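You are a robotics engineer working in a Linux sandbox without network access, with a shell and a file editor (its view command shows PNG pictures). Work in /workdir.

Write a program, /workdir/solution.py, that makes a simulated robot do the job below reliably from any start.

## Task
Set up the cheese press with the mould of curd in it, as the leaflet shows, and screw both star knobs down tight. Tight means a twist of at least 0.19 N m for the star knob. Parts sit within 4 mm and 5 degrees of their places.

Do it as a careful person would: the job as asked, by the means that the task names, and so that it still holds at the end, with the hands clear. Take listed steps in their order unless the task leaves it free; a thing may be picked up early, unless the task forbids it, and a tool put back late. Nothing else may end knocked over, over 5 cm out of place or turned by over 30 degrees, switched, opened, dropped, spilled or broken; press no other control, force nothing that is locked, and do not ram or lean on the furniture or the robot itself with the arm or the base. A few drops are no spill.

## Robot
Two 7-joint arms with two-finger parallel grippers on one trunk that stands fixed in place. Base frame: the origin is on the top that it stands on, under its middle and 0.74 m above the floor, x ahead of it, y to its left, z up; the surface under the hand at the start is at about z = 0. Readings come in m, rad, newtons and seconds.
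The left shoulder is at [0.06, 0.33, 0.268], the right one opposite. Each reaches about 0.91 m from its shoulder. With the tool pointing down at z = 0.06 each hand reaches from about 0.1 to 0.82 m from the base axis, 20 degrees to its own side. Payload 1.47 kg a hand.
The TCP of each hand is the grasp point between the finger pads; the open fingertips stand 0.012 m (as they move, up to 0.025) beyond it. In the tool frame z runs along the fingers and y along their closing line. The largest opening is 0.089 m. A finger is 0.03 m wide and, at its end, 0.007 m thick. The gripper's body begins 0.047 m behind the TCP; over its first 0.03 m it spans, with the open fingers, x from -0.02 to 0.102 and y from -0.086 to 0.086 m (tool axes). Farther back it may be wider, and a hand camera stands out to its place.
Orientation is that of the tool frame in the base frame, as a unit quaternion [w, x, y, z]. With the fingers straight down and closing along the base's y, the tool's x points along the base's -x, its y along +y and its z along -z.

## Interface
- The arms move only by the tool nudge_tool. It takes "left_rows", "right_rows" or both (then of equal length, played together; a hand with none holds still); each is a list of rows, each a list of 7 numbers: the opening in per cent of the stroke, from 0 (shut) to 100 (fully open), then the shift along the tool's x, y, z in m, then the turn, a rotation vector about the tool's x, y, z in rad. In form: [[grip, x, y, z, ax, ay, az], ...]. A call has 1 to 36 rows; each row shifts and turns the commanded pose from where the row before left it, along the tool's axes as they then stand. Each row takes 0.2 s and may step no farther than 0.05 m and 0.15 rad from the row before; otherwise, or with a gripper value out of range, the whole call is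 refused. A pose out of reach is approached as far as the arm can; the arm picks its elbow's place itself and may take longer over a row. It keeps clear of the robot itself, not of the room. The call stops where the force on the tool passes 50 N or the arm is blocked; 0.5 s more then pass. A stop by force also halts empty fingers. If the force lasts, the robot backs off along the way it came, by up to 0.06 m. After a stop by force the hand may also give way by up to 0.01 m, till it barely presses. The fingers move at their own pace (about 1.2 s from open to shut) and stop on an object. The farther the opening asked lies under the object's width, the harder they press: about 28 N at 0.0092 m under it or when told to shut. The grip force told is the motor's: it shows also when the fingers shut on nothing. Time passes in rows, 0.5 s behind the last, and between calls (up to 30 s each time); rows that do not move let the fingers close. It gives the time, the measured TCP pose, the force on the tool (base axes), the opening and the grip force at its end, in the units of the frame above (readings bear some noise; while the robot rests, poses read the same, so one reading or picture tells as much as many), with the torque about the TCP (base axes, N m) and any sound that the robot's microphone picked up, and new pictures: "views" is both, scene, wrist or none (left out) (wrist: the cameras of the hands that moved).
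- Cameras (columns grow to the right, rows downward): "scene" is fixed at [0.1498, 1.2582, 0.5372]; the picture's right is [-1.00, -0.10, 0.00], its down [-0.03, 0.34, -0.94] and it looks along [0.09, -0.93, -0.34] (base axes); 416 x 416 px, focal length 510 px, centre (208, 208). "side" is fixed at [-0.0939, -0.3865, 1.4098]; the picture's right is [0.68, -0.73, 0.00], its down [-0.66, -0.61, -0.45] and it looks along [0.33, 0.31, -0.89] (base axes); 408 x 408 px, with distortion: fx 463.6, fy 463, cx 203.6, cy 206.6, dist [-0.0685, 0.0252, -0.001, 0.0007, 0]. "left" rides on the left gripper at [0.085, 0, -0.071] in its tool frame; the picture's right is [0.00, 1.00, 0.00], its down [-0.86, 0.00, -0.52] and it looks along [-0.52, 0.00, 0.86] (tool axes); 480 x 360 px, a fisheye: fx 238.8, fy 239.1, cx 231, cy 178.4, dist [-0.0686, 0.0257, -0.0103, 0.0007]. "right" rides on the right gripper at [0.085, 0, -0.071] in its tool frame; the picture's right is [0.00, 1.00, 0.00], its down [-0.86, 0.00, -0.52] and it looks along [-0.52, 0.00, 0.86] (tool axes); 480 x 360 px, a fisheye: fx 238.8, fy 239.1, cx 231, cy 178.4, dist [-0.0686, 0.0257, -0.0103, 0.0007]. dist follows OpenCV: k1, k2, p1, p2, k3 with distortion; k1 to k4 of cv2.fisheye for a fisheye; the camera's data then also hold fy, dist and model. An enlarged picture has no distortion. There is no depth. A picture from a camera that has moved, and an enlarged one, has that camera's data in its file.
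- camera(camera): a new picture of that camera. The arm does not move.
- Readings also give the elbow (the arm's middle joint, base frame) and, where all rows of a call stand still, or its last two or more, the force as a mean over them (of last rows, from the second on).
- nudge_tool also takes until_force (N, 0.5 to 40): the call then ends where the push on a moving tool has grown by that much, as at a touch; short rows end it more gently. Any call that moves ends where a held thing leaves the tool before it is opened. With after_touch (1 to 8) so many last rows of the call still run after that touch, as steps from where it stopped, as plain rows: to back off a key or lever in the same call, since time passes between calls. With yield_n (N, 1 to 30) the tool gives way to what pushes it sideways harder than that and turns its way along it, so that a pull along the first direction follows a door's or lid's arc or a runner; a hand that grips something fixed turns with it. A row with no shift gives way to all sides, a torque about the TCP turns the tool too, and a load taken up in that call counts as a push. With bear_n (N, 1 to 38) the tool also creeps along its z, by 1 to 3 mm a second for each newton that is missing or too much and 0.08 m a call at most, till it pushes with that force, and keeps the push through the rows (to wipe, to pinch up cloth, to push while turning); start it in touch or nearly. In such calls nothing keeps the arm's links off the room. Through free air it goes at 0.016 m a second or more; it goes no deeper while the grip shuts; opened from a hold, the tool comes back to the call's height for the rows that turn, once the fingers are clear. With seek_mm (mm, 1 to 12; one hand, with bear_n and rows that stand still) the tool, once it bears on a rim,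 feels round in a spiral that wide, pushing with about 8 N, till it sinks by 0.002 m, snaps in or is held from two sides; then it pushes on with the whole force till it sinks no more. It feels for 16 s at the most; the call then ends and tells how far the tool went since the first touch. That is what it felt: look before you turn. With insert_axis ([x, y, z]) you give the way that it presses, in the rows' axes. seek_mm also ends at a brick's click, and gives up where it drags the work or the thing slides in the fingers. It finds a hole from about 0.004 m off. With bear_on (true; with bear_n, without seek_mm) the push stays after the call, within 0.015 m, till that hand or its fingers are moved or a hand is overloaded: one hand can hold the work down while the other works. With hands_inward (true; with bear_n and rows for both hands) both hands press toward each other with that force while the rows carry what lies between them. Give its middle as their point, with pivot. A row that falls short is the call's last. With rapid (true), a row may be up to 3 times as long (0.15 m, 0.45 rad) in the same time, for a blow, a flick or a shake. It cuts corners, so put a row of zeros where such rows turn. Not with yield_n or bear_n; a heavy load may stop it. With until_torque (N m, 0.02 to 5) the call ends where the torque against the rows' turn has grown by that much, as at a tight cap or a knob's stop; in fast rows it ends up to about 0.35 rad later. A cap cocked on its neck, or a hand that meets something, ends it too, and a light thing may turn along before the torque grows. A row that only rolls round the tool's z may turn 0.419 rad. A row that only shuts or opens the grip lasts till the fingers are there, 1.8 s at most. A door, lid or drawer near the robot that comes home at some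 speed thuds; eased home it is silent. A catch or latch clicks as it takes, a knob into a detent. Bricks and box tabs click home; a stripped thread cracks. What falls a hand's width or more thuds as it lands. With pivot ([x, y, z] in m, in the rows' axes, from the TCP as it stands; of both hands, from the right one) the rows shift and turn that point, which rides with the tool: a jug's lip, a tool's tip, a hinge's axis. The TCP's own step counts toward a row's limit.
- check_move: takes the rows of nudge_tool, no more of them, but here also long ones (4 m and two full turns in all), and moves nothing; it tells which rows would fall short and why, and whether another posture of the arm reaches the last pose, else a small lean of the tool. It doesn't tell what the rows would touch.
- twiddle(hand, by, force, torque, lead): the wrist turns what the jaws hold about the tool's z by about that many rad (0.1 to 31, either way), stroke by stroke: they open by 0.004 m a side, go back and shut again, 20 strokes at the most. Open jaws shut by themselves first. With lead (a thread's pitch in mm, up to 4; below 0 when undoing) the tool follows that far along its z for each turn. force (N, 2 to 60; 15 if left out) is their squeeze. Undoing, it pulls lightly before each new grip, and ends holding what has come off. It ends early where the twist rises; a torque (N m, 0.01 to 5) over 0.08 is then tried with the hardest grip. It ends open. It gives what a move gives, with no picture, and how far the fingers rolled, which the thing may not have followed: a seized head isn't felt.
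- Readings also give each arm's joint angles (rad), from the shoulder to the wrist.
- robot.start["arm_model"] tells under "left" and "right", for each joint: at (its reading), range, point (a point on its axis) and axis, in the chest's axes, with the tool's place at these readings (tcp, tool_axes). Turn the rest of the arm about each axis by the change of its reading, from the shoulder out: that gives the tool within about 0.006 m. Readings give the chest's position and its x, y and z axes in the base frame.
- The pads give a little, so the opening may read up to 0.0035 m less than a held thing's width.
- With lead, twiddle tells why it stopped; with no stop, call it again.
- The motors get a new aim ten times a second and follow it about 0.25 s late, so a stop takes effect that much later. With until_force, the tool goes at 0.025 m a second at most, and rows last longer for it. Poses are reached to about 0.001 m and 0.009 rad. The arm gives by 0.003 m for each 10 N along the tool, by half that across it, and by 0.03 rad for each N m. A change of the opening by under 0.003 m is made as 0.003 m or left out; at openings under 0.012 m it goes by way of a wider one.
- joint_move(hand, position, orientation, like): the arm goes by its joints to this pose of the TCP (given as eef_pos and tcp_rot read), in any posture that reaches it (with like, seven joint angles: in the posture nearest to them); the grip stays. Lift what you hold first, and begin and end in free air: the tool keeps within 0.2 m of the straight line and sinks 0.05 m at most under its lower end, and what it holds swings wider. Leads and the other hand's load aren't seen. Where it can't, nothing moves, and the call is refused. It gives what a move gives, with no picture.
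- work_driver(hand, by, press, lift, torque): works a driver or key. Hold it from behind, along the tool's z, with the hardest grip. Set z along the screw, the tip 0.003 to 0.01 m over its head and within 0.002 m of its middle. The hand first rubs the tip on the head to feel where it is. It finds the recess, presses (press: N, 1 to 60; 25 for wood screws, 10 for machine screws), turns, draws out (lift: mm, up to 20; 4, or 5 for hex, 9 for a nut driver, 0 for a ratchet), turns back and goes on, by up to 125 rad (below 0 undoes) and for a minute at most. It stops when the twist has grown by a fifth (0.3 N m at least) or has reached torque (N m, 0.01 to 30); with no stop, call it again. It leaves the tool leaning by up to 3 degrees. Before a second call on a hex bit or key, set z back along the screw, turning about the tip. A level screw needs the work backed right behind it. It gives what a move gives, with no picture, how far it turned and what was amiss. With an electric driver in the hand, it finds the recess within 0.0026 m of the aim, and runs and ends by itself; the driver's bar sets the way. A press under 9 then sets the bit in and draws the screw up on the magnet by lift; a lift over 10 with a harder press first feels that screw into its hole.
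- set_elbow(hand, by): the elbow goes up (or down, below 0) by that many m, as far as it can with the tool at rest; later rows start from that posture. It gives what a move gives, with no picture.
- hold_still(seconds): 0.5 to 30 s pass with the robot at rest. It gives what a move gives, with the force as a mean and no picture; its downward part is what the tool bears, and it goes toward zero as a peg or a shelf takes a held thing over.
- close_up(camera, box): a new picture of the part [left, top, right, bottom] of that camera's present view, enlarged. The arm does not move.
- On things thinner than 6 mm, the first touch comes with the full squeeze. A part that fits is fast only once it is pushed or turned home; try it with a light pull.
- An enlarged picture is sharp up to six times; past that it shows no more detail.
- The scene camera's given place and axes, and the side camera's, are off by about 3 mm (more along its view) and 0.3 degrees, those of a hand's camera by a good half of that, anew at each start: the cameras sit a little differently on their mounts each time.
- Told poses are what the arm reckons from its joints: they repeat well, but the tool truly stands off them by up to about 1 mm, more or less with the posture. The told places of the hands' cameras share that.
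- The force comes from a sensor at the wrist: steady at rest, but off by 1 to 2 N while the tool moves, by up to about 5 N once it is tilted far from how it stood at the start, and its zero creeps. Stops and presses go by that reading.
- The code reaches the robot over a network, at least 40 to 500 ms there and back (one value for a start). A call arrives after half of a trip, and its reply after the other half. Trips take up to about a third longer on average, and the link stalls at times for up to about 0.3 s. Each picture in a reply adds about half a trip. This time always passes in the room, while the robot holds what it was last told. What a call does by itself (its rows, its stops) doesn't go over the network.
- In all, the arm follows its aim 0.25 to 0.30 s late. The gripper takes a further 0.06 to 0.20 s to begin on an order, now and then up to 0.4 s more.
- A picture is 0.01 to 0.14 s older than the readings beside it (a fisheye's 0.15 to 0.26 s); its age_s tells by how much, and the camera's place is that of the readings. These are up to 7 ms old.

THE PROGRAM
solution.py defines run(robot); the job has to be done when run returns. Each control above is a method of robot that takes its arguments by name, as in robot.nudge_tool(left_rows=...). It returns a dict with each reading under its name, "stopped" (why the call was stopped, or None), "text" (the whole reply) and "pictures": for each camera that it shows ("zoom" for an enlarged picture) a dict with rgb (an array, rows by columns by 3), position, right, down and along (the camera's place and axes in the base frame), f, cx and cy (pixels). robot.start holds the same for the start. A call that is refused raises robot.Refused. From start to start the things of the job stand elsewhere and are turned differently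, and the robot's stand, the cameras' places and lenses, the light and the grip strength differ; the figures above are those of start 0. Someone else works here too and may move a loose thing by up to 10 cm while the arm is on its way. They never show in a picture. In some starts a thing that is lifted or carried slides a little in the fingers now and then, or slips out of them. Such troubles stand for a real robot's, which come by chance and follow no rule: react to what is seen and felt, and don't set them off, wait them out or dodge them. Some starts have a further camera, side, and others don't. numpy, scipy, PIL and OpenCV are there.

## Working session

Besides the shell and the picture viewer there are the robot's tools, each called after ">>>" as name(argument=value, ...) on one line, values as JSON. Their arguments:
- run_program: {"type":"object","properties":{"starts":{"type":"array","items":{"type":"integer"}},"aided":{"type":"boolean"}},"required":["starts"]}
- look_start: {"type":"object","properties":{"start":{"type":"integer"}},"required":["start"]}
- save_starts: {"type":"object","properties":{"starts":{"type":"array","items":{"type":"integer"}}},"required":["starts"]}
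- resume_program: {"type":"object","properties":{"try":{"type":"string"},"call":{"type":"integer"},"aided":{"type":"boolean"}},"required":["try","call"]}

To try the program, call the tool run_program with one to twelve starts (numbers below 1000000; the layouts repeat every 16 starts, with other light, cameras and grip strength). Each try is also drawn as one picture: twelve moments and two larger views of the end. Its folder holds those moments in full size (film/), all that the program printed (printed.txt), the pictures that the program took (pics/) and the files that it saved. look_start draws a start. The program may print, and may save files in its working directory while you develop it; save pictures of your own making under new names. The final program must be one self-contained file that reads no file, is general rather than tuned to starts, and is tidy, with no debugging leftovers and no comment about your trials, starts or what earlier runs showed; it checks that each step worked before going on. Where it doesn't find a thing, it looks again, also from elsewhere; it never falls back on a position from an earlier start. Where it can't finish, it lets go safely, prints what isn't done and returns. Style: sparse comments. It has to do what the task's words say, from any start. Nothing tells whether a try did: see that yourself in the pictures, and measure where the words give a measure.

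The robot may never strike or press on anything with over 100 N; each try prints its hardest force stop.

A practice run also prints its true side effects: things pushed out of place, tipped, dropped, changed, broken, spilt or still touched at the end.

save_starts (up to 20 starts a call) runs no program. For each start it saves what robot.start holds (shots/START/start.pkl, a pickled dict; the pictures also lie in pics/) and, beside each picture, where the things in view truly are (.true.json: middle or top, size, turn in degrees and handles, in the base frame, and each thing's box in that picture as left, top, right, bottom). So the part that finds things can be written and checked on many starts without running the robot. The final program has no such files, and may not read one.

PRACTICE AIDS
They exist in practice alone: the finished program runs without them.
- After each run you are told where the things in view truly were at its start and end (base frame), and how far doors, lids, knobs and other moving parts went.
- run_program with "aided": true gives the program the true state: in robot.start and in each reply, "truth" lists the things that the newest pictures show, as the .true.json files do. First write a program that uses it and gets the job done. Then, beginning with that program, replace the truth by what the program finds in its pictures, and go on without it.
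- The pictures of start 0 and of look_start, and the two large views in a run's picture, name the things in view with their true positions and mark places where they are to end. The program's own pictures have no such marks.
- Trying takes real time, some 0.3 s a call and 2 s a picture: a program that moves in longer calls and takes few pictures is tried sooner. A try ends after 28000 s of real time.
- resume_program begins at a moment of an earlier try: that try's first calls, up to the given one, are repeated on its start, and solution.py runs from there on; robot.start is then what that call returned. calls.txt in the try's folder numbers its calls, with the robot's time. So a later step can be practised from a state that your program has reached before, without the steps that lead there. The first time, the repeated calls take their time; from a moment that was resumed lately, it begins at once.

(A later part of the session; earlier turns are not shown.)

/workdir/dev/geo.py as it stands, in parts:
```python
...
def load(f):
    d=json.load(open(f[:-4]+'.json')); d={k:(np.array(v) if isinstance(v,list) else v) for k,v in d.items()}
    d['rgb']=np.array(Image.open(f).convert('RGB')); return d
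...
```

View /workdir/runs/026_start101/film.png

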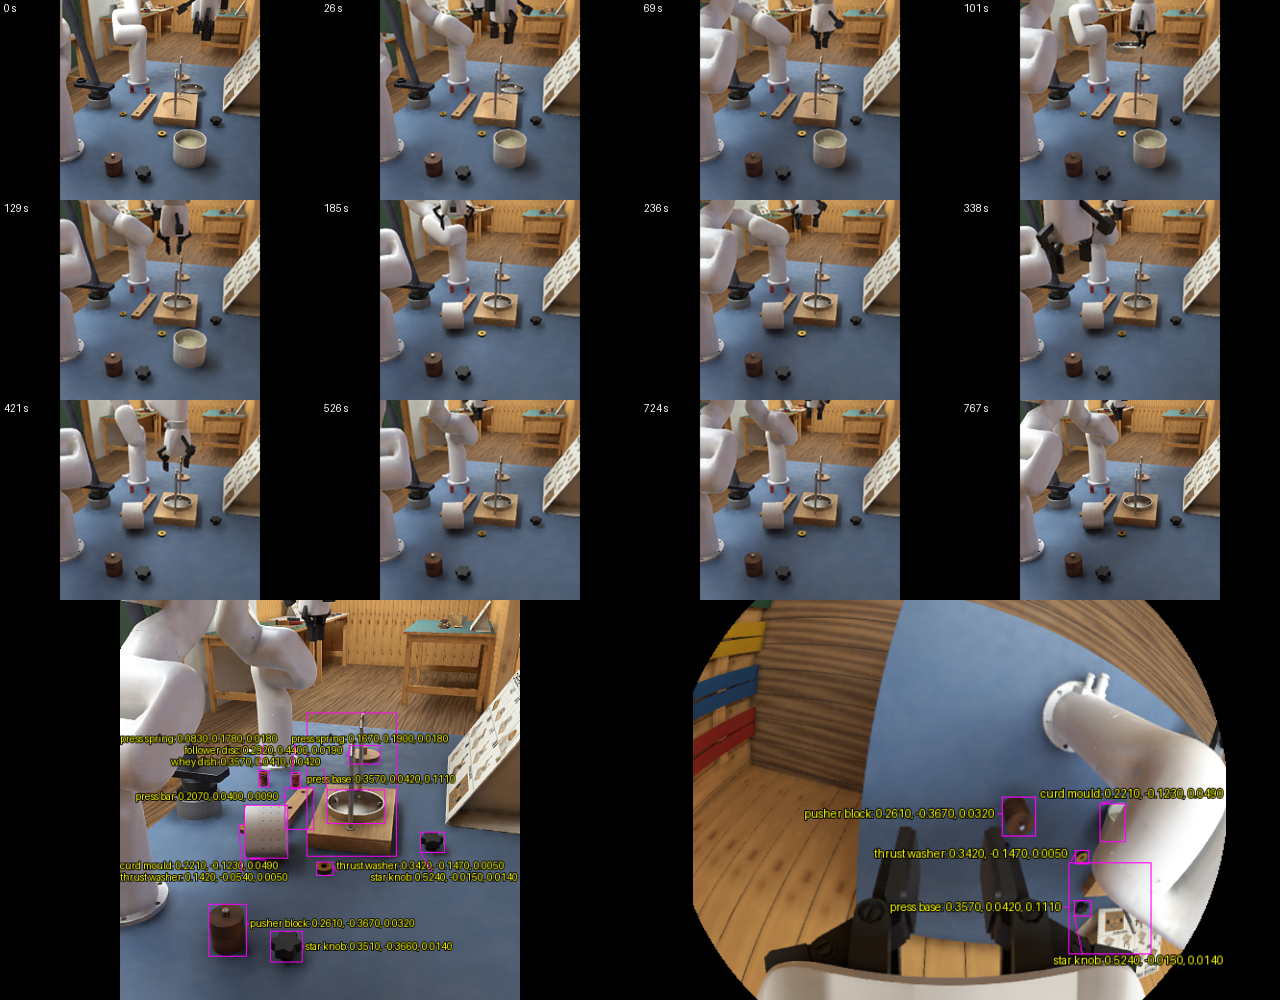

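```bash
cd /workdir && awk -F'[[ ]' '$2>=100 && $2<=330' runs/026_start102/log.txt | grep -v "check:" | cut -c1-175 | grep -v -E "fingers|unwind|scan" | head -130
```

```text
[101 144s] elbow [-1.972 -0.674  1.215  1.787  0.63   1.621 -0.513] [-1.218 -0.15   0.843  1.827  0.119  1.421 -0.098] err [-0.5  0.5 -1.2] rot [-7.  3.  1.] F [-0.3  0.2  0.3
[108 161s] match 14 star knob 0.85 [ 102.   -134.38    0.    -28.19    0.  ] d [-3.69 -6.67  0.  ]
[111 169s] match 15 post 0.87 [ 295.55 -164.27    0.     13.69    0.  ] d [-1.16 -1.07  0.  ]
[114 171s] match 16 post 0.96 [ 295.19 -163.17    0.     13.69    0.  ] d [-0.36  1.1   0.  ]
[117 176s] match 17 post 0.99 [ 294.59 -162.44    0.     13.69    0.  ] d [-0.6   0.73  0.  ]
[120 179s] match 18 post 0.91 [ 295.51 -162.26    0.     13.69    0.  ] d [0.91 0.18 0.  ]
[123 182s] match 19 post 0.94 [ 294.98 -162.52    0.     13.69    0.  ] d [-0.52 -0.26  0.  ]
[126 187s] match 20 post 0.84 [ 293.1  -162.54    0.     13.69    0.  ] d [-1.89 -0.03  0.  ]
[129 190s] match 21 post 0.99 [ 294.05 -163.65    0.     13.69    0.  ] d [ 0.95 -1.1   0.  ]
[129 190s] mount right [0.6292 1.0212 2.3102] [ 4.8166 -0.2542 -3.7755]
[133 195s] match 22 whey dish 0.87 [337.41 122.03   0.   -19.8    0.  ] d [-0.94 -2.06  0.  ]
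[136 200s] settle err [ 0.1 -0.   0. ] rot [-0.  1.  0.] F [-0.7 -0.1 -0.2] w 0.0168 gf 0.0
[137 202s] feel False foot [298.6  167.5   35.7   40.86   0.11] err [0.1 0.4 0.1] rot [-1.  2.  1.] F [0. 0. 0.] w 0.0168 gf 0.1
[140 208s] TOOK right whey dish lean 0 held [-0.3491 59.5    35.4878] q [ 0.508  0.483  0.698  1.847 -0.372  0.946  0.658]
[143 213s] match 23 press base 0.94 [ 380.34 -141.93    0.     13.83    0.  ] d [-1.87  0.45  0.  ]
[144 213s] match 24 whey dish 0.82 [ 312.03 -220.64  248.37  -46.4     0.93] d [-1.35 -0.19  0.68]
[144 213s] match 25 whey dish 0.82 [ 311.89 -220.77  248.28  -46.4     0.87] d [-1.52 -0.09  0.77]
[144 213s] match 26 whey dish 0.84 [ 311.85 -221.14  247.83  -46.4     0.56] d [-1.64  0.23 -6.78]
[144 213s] match 27 whey dish 0.50 [ 318.74 -219.55  226.88  -46.63    7.44] d [ 5.43  0.33 -1.83]
[144 213s] held [-1.6949 59.308  36.164 ] axis [-0.0034  0.0131 -0.9999] err [ 0.1 -0.1 -0.6] rot [ 4.  2. -2.] F [-0.7 -0.1 -1.4] w 0.004 gf 26.2
[148 222s] settle err [ 0.1  0.  -0.1] rot [ 1. -1. -0.] F [-0.1  0.1 -1.5] w 0.004 gf 25.5
[149 225s] feel False foot [ 380.6  -141.68   30.25  -46.49    0.13] err [0.3 0.2 1.3] rot [ 2. -2. -2.] F [-1.2 -0.8  1.1] w 0.004 gf 26.0
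[152 229s] match 28 whey dish 0.89 [ 380.6  -142.02   30.    -46.36    0.  ] d [ 0.25 -0.1   0.  ]
[152 229s] === FITTED whey dish [ 380.34 -141.93   30.    -46.36    0.  ] rel base [-0.  0. 30.]
[156 235s] match 29 curd mould 0.90 [ 342.01 -448.03    0.      0.      0.  ] d [-1.14  0.51  0.  ]
[157 236s] settle err [ 0.1 -0.  -0.1] rot [-0. -2. -1.] F [-0.3  0.   0.4] w 0.0229 gf 0.0
[158 239s] feel False foot [ 354.6  -402.5    77.8   -14.95    0.26] err [ 0.4 -0.2 -0.8] rot [3. 4. 1.] F [-0.3 -0.1  0.2] w 0.0229 gf 0.1
[161 244s] TOOK right curd mould lean 0 held [ 0.0101 47.3    78.5252] q [-0.291 -0.454  0.051  2.742  0.035  0.855 -0.007]
[164 248s] match 30 whey dish 0.96 [ 381.48 -141.57   30.    -46.36    0.  ] d [1.14 0.36 0.  ]
[165 248s] match 31 curd mould 0.77 [ 307.91 -208.31  249.45   28.8     0.83] d [-0.93 -0.62  0.52]
[165 248s] match 32 curd mould 0.77 [ 307.73 -208.56  249.3    28.8     0.73] d [-1.16 -0.42  0.67]
[165 248s] match 33 curd mould 0.79 [ 307.66 -208.84  249.14   28.81    0.59] d [-1.32 -0.18 -7.18]
[165 248s] held [-0.9225 46.6752 79.041 ] axis [-0.0049  0.0119 -0.9999] err [ 0.1 -0.5  0.1] rot [1. 6. 1.] F [-0.1 -0.7 -4.1] w 0.0048 gf 27.1
[168 255s] settle err [ 0.2 -0.   0.1] rot [0. 0. 1.] F [-0.3 -0.2 -4.3] w 0.0048 gf 27.2
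[169 261s] feel True foot [ 381.73 -141.66   34.1    28.84    0.09] err [0.2 0.  0.1] rot [-2.  0.  1.] F [-0.6 -0.3 -3.1] w 0.0048 gf 27.3
[172 265s] match 34 curd mould 0.89 [ 381.93 -140.9    34.     28.78    0.  ] d [0.45 0.67 0.  ]
[172 265s] === FITTED curd mould [ 381.48 -141.57   34.     28.78    0.  ] rel base [ 1.1903  0.0757 34.    ]
[178 282s] match 35 post 0.94 [ 295.   -163.68    0.     13.69    0.  ] d [ 0.95 -0.03  0.  ]
[181 284s] match 36 post 0.96 [ 294.78 -163.53    0.     13.69    0.  ] d [-0.22  0.15  0.  ]
[184 289s] match 37 post 1.00 [ 296.1  -163.11    0.     13.69    0.  ] d [1.32 0.42 0.  ]
[187 292s] match 38 post 0.96 [ 295.78 -162.77    0.     13.69    0.  ] d [-0.32  0.34  0.  ]
[190 295s] match 39 post 0.82 [ 295.82 -162.75    0.     13.69    0.  ] d [0.04 0.02 0.  ]
[193 300s] match 40 post 1.00 [ 294.93 -162.08    0.     13.69    0.  ] d [-0.89  0.67  0.  ]
[193 300s] mount left [ 0.7139  0.5698 -0.3626] [ 1.1869 -0.0596 -0.0524]
[197 305s] match 41 follower disc 0.86 [117.78 201.91   0.     0.     0.  ] d [ 0.19 -2.13  0.  ]
[200 310s] settle err [ 0.  -0.2  0. ] rot [2. 1. 0.] F [-0.1  0.5  0.1] w 0.0359 gf 0.1
[201 313s] feel False foot [118.3  200.4   45.2  -59.95  20.23] err [-0.1 -0.4  0.1] rot [4. 1. 1.] F [-0.3 -0.1  0.3] w 0.0359 gf 0.0
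[204 319s] TOOK left follower disc lean -20 held [14.2005 -0.     42.8319] q [ 0.85  -0.682  0.269  2.902  0.171  1.262 -0.096]
[208 323s] match 42 follower disc 0.82 [291.85 133.7   75.39  24.27   0.08] d [-0.19  0.04  0.08]
[208 323s] match 43 follower disc 0.82 [291.82 133.71  75.37  24.27   0.07] d [-0.21  0.05  0.11]
[208 323s] held [14.0152  0.0425 42.9129] axis [-0.3465 -0.0006 -0.938 ] err [-0.3 -0.2  0.4] rot [ 0. -0.  1.] F [-0.1  0.  -0.5] w 0.0181 gf 27.8
[213 331s] settle err [ 0.  -0.1  0. ] rot [-1. -2.  1.] F [-0.3  0.3 -0.3] w 0.0181 gf 27.9
[214 334s] feel True foot [270.12 149.84  -0.02  24.36   0.18] err [-0.  -0.1 -0.2] rot [-1. -3.  1.] F [0.  0.2 0.8] w 0.0181 gf 28.4
[220 342s] match 44 follower disc 0.97 [270.4  149.79   0.    24.29   0.  ] d [ 0.4  -0.21  0.  ]
[221 344s] settle err [ 0.   0.2 -0.2] rot [-1.  0. -2.] F [-0.3  0.1  0.5] w 0.0357 gf 0.0
[222 346s] feel False foot [270.8  149.7   42.3  -45.18   0.11] err [ 0.4 -0.1  0.3] rot [-2.  1. -3.] F [-0.2  0.4  0.7] w 0.0357 gf 0.0
[225 352s] TOOK left follower disc lean 0 held [-0.3845 -0.     42.2001] q [ 0.59  -0.522  0.127  2.854  0.091  0.808 -0.15 ]
[227 354s] STOP nudge_tool stopped in row 6 (left hand): the held thing left the tool; the commanded pose is now the measured one
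[227 354s] TEXT t: 354.4 | left_eef_pos: [0.3147, 0.0551, 0.2208] | left_tcp_rot: [-0.003, 0.896, -0.443, -0.002] | left_wrist_force: [0.0, 0.3, 0.0] | left_torque: [-0.04, -0
[227 354s] TROUBLE the left hand stopped: stopped in row 6 (left hand): the held thing left the tool; the commanded pose is now the measured one
[236 375s] match 45 follower disc 0.28 [ 377.24 -139.23   84.     13.83    0.  ] d [-4.24  2.34  0.  ]
[243 393s] match 46 follower disc 0.91 [294.22 108.31   0.     0.     0.  ] d [-0.5   0.52  0.  ]
[244 396s] elbow [-0.127 -1.25   0.574  2.332  0.579  1.937 -0.89 ] [ 0.981 -0.86   0.127  2.398  0.093  1.604 -0.129] err [ 0.8  0.1 -1.3] rot [ 6. -2.  5.] F [0.1 0.1 0.3] w
[252 415s] match 47 follower disc 1.00 [292.63 108.24   0.     0.     0.  ] d [-1.59 -0.08  0.  ]
[255 420s] settle err [ 0.1  0.1 -0.3] rot [2. 1. 1.] F [-0.5 -0.4 -0.1] w 0.0357 gf 0.0
[256 422s] feel False foot [292.3  108.5   42.1   60.1    0.23] err [-0.3  0.3  0.1] rot [3. 2. 2.] F [-0.2  0.   0. ] w 0.0357 gf 0.0
[259 428s] TOOK right follower disc lean 0 held [ 0.0746 -0.     41.7986] q [ 0.14   0.405  1.009  2.072 -0.438  0.899  0.346]
[262 433s] match 48 curd mould 0.95 [ 382.77 -140.68   34.     28.78    0.  ] d [1.29 0.89 0.  ]
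[263 433s] match 49 follower disc 0.80 [ 337.2  -214.76  250.03   -1.37    0.4 ] d [-0.29  0.04 -0.13]
[263 433s] match 50 follower disc 0.80 [ 337.2  -214.75  250.04   -1.37    0.4 ] d [-0.29  0.04 -0.13]
[263 433s] held [-0.2196  0.0438 41.6663] axis [-0.0017 -0.0035 -1.    ] err [-0.2 -0.1 -0.1] rot [-4. -0. -3.] F [-0.5 -0.3 -0.7] w 0.0181 gf 27.6
[265 438s] settle err [-0.1  0.   0. ] rot [-1. -1.  1.] F [-0.2 -0.3 -0.6] w 0.0181 gf 28.4
[266 445s] feel False foot [ 382.88 -140.74   83.63   -1.18    0.18] err [-0.  -0.1  0.6] rot [ 1. -3.  2.] F [-0.8 -0.1  2.4] w 0.0181 gf 28.3
[269 449s] match 51 follower disc 0.69 [ 383.67 -139.86   84.     -1.27    0.  ] d [0.9  0.82 0.  ]
[269 449s] === FITTED follower disc [ 382.77 -140.68   84.     -1.27    0.  ] rel base [ 2.6518  0.6289 84.    ]
[273 455s] match 52 pusher block 0.86 [ 215.43 -456.36    0.      0.      0.  ] d [0.09 0.45 0.  ]
[274 457s] settle err [-0.1  0.  -0. ] rot [-1.  0.  1.] F [-0.4  0.1 -0.1] w 0.068 gf 0.0
[275 463s] feel False foot [ 215.2  -456.5    35.2   -44.92    0.11] err [-0.2 -0.1 -0.4] rot [-2.  1.  1.] F [-0.3  0.1  0.2] w 0.068 gf 0.1
[278 469s] TOOK right pusher block lean 0 held [ 0.0165 -0.     35.0995] q [ 0.18  -1.377 -0.925  2.998 -0.911  1.464  0.85 ]
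[279 471s] elbow [ 0.18  -1.377 -0.925  2.998 -0.911  1.464  0.85 ] [-0.634 -0.953 -0.058  3.077 -0.058  1.018  0.147] err [-0.1  0.4 -0.3] rot [-2.  1.  1.] F [-0.7 -0.3 -0.6
[282 475s] match 53 follower disc 0.88 [ 383.72 -139.8    84.     -1.27    0.  ] d [0.95 0.88 0.  ]
[283 475s] match 54 pusher block 0.84 [ 321.95 -199.4   249.68   88.63    0.04] d [-0.15 -0.08 -0.48]
[283 475s] match 55 pusher block 0.85 [ 322.   -199.35  249.72   88.64    0.06] d [-0.07 -0.09 -0.52]
[283 475s] held [-0.1304 -0.0839 34.6173] axis [ 0.0006  0.0029 -1.    ] err [ 0.4  0.2 -0.6] rot [-3.  1. -2.] F [-0.3 -0.1 -0.6] w 0.05 gf 28.0
[285 480s] settle err [ 0.1 -0.2 -0.3] rot [-1. -1.  1.] F [-0.3 -0.1 -0.4] w 0.05 gf 27.9
[286 487s] feel False foot [ 383.86 -140.73   98.08   88.82    0.09] err [ 0.1 -0.9  1.1] rot [-1. -1.  1.] F [-1.3 -0.4  2.6] w 0.05 gf 28.1
[289 491s] match 56 pusher block 0.69 [ 384.3  -140.09   98.     88.75    0.  ] d [ 0.58 -0.29  0.  ]
[289 491s] === FITTED pusher block [ 383.72 -139.8    98.     88.75    0.  ] rel base [ 3.7831  1.2603 98.    ]
[293 496s] match 57 press bar 1.00 [ 175.91 -116.17    0.     84.49    0.  ] d [-0.01 -0.82  0.  ]
[298 504s] settle err [-0.2 -0.1 -0. ] rot [0. 2. 1.] F [-0.1 -0.3  0.2] w 0.054 gf 0.0
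[299 506s] feel False foot [179.5  -83.8   27.7   84.49   0.16] err [ 0.4 -0.5  0.4] rot [ 0.  3. -0.] F [-0.2  0.   0.2] w 0.054 gf 0.1
[302 512s] TOOK right press bar lean 0 held [-32.6488  -0.      27.8054] q [ 0.59  -0.618  0.574  2.848  0.424  0.878 -0.681]
[305 517s] match 58 post 0.97 [ 294.35 -163.49    0.     13.69    0.  ] d [-0.58 -1.41  0.  ]
[308 520s] match 59 post 0.96 [ 464.92 -120.97    0.     13.69    0.  ] d [-2.79  0.59  0.  ]
[309 520s] match 60 press bar 0.93 [ 390.   -197.15  248.14   13.92    1.97] d [-0.05  0.    1.6 ]
[309 520s] match 61 press bar 0.94 [ 389.9  -197.17  247.99   13.92    2.  ] d [-0.15 -0.    1.75]
[309 520s] match 62 press bar 0.94 [ 389.82 -197.2   247.88   13.92    1.93] d [-0.2   0.02 -6.13]
[309 520s] match 63 press bar 0.61 [ 389.42 -197.93  241.38   13.55    2.45] d [-0.75  0.65 -7.64]
[309 520s] match 64 press bar 0.50 [ 382.52 -198.9   235.43   13.9     4.8 ] d [-7.67 -0.06 -9.73]
[309 520s] held [-32.6948   0.0025  29.41  ] axis [-0.0292 -0.0028 -0.9996] err [-0.7  0.  -0.1] rot [-2. -4. -1.] F [-0.7 -0.6 -0.5] w 0.0359 gf 27.4
[315 530s] settle err [0.2 0.3 0.2] rot [-0. -3.  2.] F [-0.2 -0.2 -0.9] w 0.0359 gf 27.7
[317 545s] feel True foot [ 378.34 -142.07  160.95   14.11    0.2 ] err [-1.4  0.2  0.2] rot [-1. -3.  2.] F [-0.2  0.1  0.1] w 0.0359 gf 27.8
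[318 545s] match 65 press bar 0.80 [ 378.25 -142.03  160.73   14.07    0.3 ] d [-0.13 -0.03  0.15]
[318 545s] match 66 press bar 0.79 [ 377.89 -142.12  160.53   14.07    0.26] d [-0.5  -0.04  0.37]
[318 545s] match 67 press bar 0.78 [ 377.63 -142.19  160.35   14.05    0.22] d [-0.96 -0.04 -7.45]
[318 545s] held [-32.8234  -0.0292  29.5641] axis [-0.0291 -0.0028 -0.9996] err [-1.4  0.2  0.2] rot [-1. -3.  2.] F [-0.2  0.1  0.1] w 0.0359 gf 27.8
[321 550s] feel True foot [ 378.8  -142.18  160.6    14.09    0.2 ] err [-0.6  0.1 -0.2] rot [-1. -3.  2.] F [-0.5 -0.6  0.3] w 0.0359 gf 28.5
[322 550s] match 68 press bar 0.81 [ 378.78 -142.17  160.47   14.06    0.24] d [-0.08  0.    0.06]
[322 550s] match 69 press bar 0.82 [ 378.69 -142.18  160.4    14.06    0.21] d [-0.16 -0.01  0.14]
[322 550s] match 70 press bar 0.80 [ 378.4  -142.24  160.2    14.07    0.15] d [-0.65 -0.03 -7.65]
[322 550s] match 71 press bar 0.50 [ 377.71 -141.98  153.5    14.31    4.64] d [-1.28 -0.45 -8.94]
[322 550s] held [-32.9038  -0.0285  29.6268] axis [-0.0281 -0.0028 -0.9996] err [-0.6  0.1 -0.2] rot [-1. -3.  2.] F [-0.5 -0.6  0.3] w 0.0359 gf 28.5
[325 556s] feel True foot [ 380.12 -141.9   160.84   14.06    0.15] err [-0.3  0.3 -0.2] rot [-1. -2.  1.] F [-0.2 -0.2 -0.2] w 0.0359 gf 27.4
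[326 556s] match 72 press bar 0.85 [ 380.24 -141.9   160.76   14.07    0.21] d [0.05 0.03 0.01]
[326 556s] match 73 press bar 0.85 [ 380.24 -141.9   160.75   14.07    0.2 ] d [0.05 0.03 0.02]
[326 556s] match 74 press bar 0.85 [ 380.16 -141.91  160.62   14.08    0.13] d [-0.22  0.02 -7.85]
[326 556s] held [-32.8546   0.0046  29.637 ] axis [-0.0274 -0.0028 -0.9996] err [-0.3  0.3 -0.2] rot [-1. -2.  1.] F [-0.2 -0.2 -0.2] w 0.0359 gf 27.4
[329 561s] feel True foot [ 379.19 -141.78  160.73   14.18    0.12] err [-0.5 -0.2  0. ] rot [-1. -2.  3.] F [-0.3 -0.2  0.3] w 0.0359 gf 27.9
[330 561s] match 75 press bar 0.84 [ 379.2  -141.66  160.67   14.05    0.17] d [-0.02 -0.04 -0.  ]
[330 561s] match 76 press bar 0.84 [ 379.17 -141.67  160.65   14.05    0.16] d [-0.05 -0.04  0.02]
[330 561s] match 77 press bar 0.85 [ 378.89 -141.73  160.44   14.06    0.1 ] d [-0.52 -0.06 -7.76]
[330 561s] match 78 press bar 0.54 [ 378.39 -141.04  155.23   14.57    3.74] d [ -0.91  -0.85 -10.54]
[330 561s] held [-32.8733  -0.0381  29.6346] axis [-0.0267 -0.0028 -0.9996] err [-0.5 -0.2  0. ] rot [-1. -2.  3.] F [-0.3 -0.2  0.3] w 0.0359 gf 27.9
```

```bash
cd /workdir && grep -h "TEXT" runs/026_start101/log.txt runs/026_start102/log.txt | cut -c1-700 | tr '|' '\n' | grep -E "TEXT|eef_pos|heard|sound" ; grep -E "^\[(22[0-9]|23[0-9]|24[0-9]) " runs/026_start100/log.txt | cut -c1-170; python - <<'EOF'
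import json,glob
f=sorted(glob.glob('/workdir/shots/0/**/*.true.json',recursive=True))[0]
d=json.load(open(f)); print(f); print(json.dumps(d)[:700])
EOF
```

```text
[127 164s] TEXT t: 163.7 
 left_eef_pos: [0.1161, 0.5321, 0.3397] 
 right_eef_pos: [0.4055, -0.0998, 0.2864] 
[227 354s] TEXT t: 354.4 
 left_eef_pos: [0.3147, 0.0551, 0.2208] 
 right_eef_pos: [0.1162, -0.5327, 0.3401] 
[525 867s] TEXT t: 866.6 
 left_eef_pos: [0.1163, 0.5323, 0.3399] 
 right_eef_pos: [0.5114, -0.3721, 0.1816] 
[222 358s] match 64 press spring 1.00 [343.59 324.23   0.     0.     0.  ] d [ 0.02 -0.52  0.  ]
[224 362s] settle err [0.  0.1 0. ] rot [1. 2. 1.] F [-0.3 -0.4 -0.1] w 0.04 gf 0.0
[225 364s] feel False foot [344.   323.8   29.1    0.11   0.26] err [ 0.4 -0.4  0.1] rot [2. 4. 2.] F [ 0.  -0.2  0.4] w 0.04 gf 0.1
[226 366s] fingers 0.01 err [ 0.3 -0.4  0.3] rot [ 0. -2.  0.] F [-0.6  0.6  0.3] w 0.022 gf 28.3
[228 370s] STOP nudge_tool stopped in row 7 (left hand): the held thing left the tool; the commanded pose is now the measured one
[228 370s] TROUBLE the left hand stopped: stopped in row 7 (left hand): the held thing left the tool; the commanded pose is now the measured one
[230 372s] fingers 0.03 err [ 0.3 -0.1 -0.3] rot [ 0. -2.  0.] F [-0.5  0.6  0.4] w 0.0301 gf 0.1
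[234 381s] unwind left [-1.682 -0.96   0.204  2.426  0.166  1.663  1.318]
[237 386s] match 65 press spring 0.16 [ 369.61 -194.28  168.     89.83    0.  ] d [ 1.7  -5.81  0.  ]
[240 390s] scan right [ 143.4  -115.6   342.2    68.65    0.46] missing ['press spring']
[243 394s] scan right [381.9  -59.6  342.4   40.24   0.36] missing ['press spring']
[246 397s] scan right [ 457.6  -290.5   340.6     5.73    0.51] missing ['press spring']
[249 400s] scan right [ 295.3  -377.3   339.1   -11.48    0.36] missing ['press spring']
/workdir/shots/0/pics/000_left.true.json
{"time_s": 0.0, "things": [{"name": "press base", "centre": [0.381, 0.02, 0.111], "size": [0.24, 0.164, 0.222], "yaw": -93.0, "tilt": 0, "foot_top_z": [0.0, 0.222], "box": [34, 78, 196, 193]}, {"name": "whey dish", "centre": [0.41, 0.295, 0.012], "size": [0.124, 0.124, 0.024], "yaw": 30.0, "tilt": 0, "foot_top_z": [0.0, 0.024], "box": [240, 106, 307, 172]}, {"name": "curd mould", "centre": [0.452, -0.183, 0.037], "size": [0.1, 0.1, 0.074], "yaw": -92.0, "tilt": 0, "foot_top_z": [0.0, 0.074], "box": [40, 140, 86, 195]}, {"name": "follower disc", "centre": [0.223, 0.22, 0.019], "size": [0.092, 0.092, 0.038], "yaw": -11.0, "tilt": 0, "foot_top_z": [0.0, 0.038], "box": [206, 16, 263, 65]}, {"nam
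```

```bash
cd /workdir && grep -E "tighten|stroke" runs/026_start100/log.txt | cut -c1-150; cat dev/geo.py
```

```text
[450 765s] stroke 4.18 z 219.9 False T [-0.03, 0.02, -0.01] err [-0.   0.  -1.2] rot [-4.  2.  9.] F [ 1.1  0.6 -0.1] w 0.0373 gf 27.4
[455 778s] stroke 4.19 z 218.9 False T [-0.02, 0.02, -0.04] err [-0.1  0.3 -1. ] rot [2. 4. 2.] F [1.3 0.2 0.1] w 0.0373 gf 27.8
[460 792s] stroke 4.19 z 217.9 False T [-0.04, 0.01, -0.01] err [ 0.1 -0.1 -0.9] rot [2. 4. 4.] F [ 1.1  0.6 -0.2] w 0.0373 gf 27.6
[465 806s] stroke 4.19 z 216.9 False T [-0.03, 0.0, 0.01] err [-0.  -0.3 -1. ] rot [2. 4. 3.] F [ 1.1  0.2 -0.3] w 0.0373 gf 27.5
[470 820s] stroke 4.18 z 215.9 False T [-0.03, 0.0, -0.01] err [-0.   0.  -0.9] rot [ 2.  1. 10.] F [1.3 0.1 0. ] w 0.0373 gf 28.0
[475 834s] stroke 4.18 z 214.9 False T [0.0, 0.0, -0.03] err [-0.2 -0.2 -1. ] rot [ 3. -1.  6.] F [1.  0.2 0.1] w 0.0373 gf 27.9
[481 845s] tighten [0.01, 0.03, 0.19] 0.0
[482 846s] tighten [0.01, 0.04, 0.22] 0.0
[483 847s] tighten [0.01, 0.03, 0.27] 0.0
[484 848s] tighten [-0.02, 0.06, 0.28] 0.0
[485 849s] tighten [-0.02, 0.03, 0.3] 0.0
[485 849s] stroke 1.65 z 214.51 True T [-0.02, 0.03, 0.3] err [ 0.3  0.2 -0.2] rot [-3.  3. 15.] F [0.1 0.  0. ] w 0.0373 gf 28.5
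[515 910s] stroke 4.19 z 220.0 False T [0.03, 0.01, 0.0] err [ 0.   0.4 -0.8] rot [2. 1. 2.] F [0.8 0.8 0.1] w 0.0373 gf 27.6
[520 924s] stroke 4.19 z 219.0 False T [0.01, 0.0, -0.01] err [ 0.1  0.1 -0.9] rot [0. 3. 3.] F [0.8 0.8 0.3] w 0.0373 gf 28.0
[525 936s] stroke 4.18 z 218.0 False T [-0.01, 0.02, 0.0] err [-0.1 -0.4 -1.3] rot [0. 3. 6.] F [1.  0.7 0.4] w 0.0373 gf 28.2
[530 948s] stroke 4.19 z 217.0 False T [-0.02, 0.03, 0.04] err [ 0.1  0.6 -1.2] rot [1. 1. 0.] F [1.5 3.7 0.3] w 0.0373 gf 28.5
[535 960s] stroke 4.19 z 216.0 False T [0.05, 0.18, 0.04] err [-0.2  0.7 -1.1] rot [0. 6. 1.] F [-2.4  0.7  0.4] w 0.0373 gf 28.1
[540 972s] stroke 4.19 z 215.0 False T [-0.01, 0.04, -0.03] err [-0.2  0.2 -0.6] rot [ 1. -2.  7.] F [ 1.3  1.2 -1.6] w 0.0373 gf 28.6
[546 984s] tighten [-0.02, 0.05, 0.24] 0.0
[547 984s] tighten [-0.01, 0.04, 0.26] 0.0
[548 985s] tighten [-0.03, 0.04, 0.26] 0.0
[549 986s] tighten [-0.02, 0.06, 0.29] 0.0
[550 987s] tighten [-0.02, 0.07, 0.33] 0.0
[550 987s] stroke 1.78 z 214.58 True T [-0.02, 0.07, 0.33] err [0.5 0.3 0.3] rot [-1.  2. 11.] F [ 0.7 -0.5  0.8] w 0.0373 gf 28.3
import sys, glob, json, pickle, re
src=open('/workdir/clean.py').read()
exec(src)
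from PIL import Image
np.set_printoptions(precision=3,suppress=True,linewidth=200)
KINDS={k.name:k for k in [*STOCK,POST]}
def load(f):
    d=json.load(open(f[:-4]+'.json')); d={k:(np.array(v) if isinstance(v,list) else v) for k,v in d.items()}
    d['rgb']=np.array(Image.open(f).convert('RGB')); return d
def matches(run):
    M=pickle.load(open(f'{run}/matches.pkl','rb'))
    Z=[(f,np.array(json.load(open(f[:-4]+'.json'))['position'])) for f in sorted(glob.glob(f'{run}/pics/*zoom.png'))]
    out={}; i=0; last=None
    for m in M:
        if m['call']!=last:
            i+= last is not None
            while i<len(Z) and np.linalg.norm(Z[i][1]-m['told'][:3,3])>1.6e-3: i+=1
        last=m['call']
        if i>=len(Z): break
        m['file']=Z[i][0]; out[m['n']]=m
    return out
def view_of(m,mount=None):
    return View(load(m['file']),m['told'],np.linalg.inv(m['told'])@m['frame'] if mount is None else mount)
def fit_edges(views,make,x0,windows=(8,5,4,3,3)):
    x=np.array(x0,float)
    for w in windows:
        obs=[]
        for v in views:
            e=make(x); px=v.pixels(e[:,:3]); n=v.normals(e[:,:3],e[:,3:]); o,wt=v.edge_offsets(px,n,w); obs.append((px+o[:,None]*n,n,wt))
        def res(x):
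            e=make(x); return np.concatenate([((v.pixels(e[:,:3])-t)*n).sum(1)*np.sqrt(wt) for v,(t,n,wt) in zip(views,obs)])
        r=least_squares(res,x,loss='cauchy',f_scale=w/5,x_scale=1e-3,diff_step=None); x=r.x
    return x,np.median(abs(r.fun))
def put(e,f): return np.c_[carry(f,e[:,:3]),e[:,3:]@f[:3,:3].T]
```

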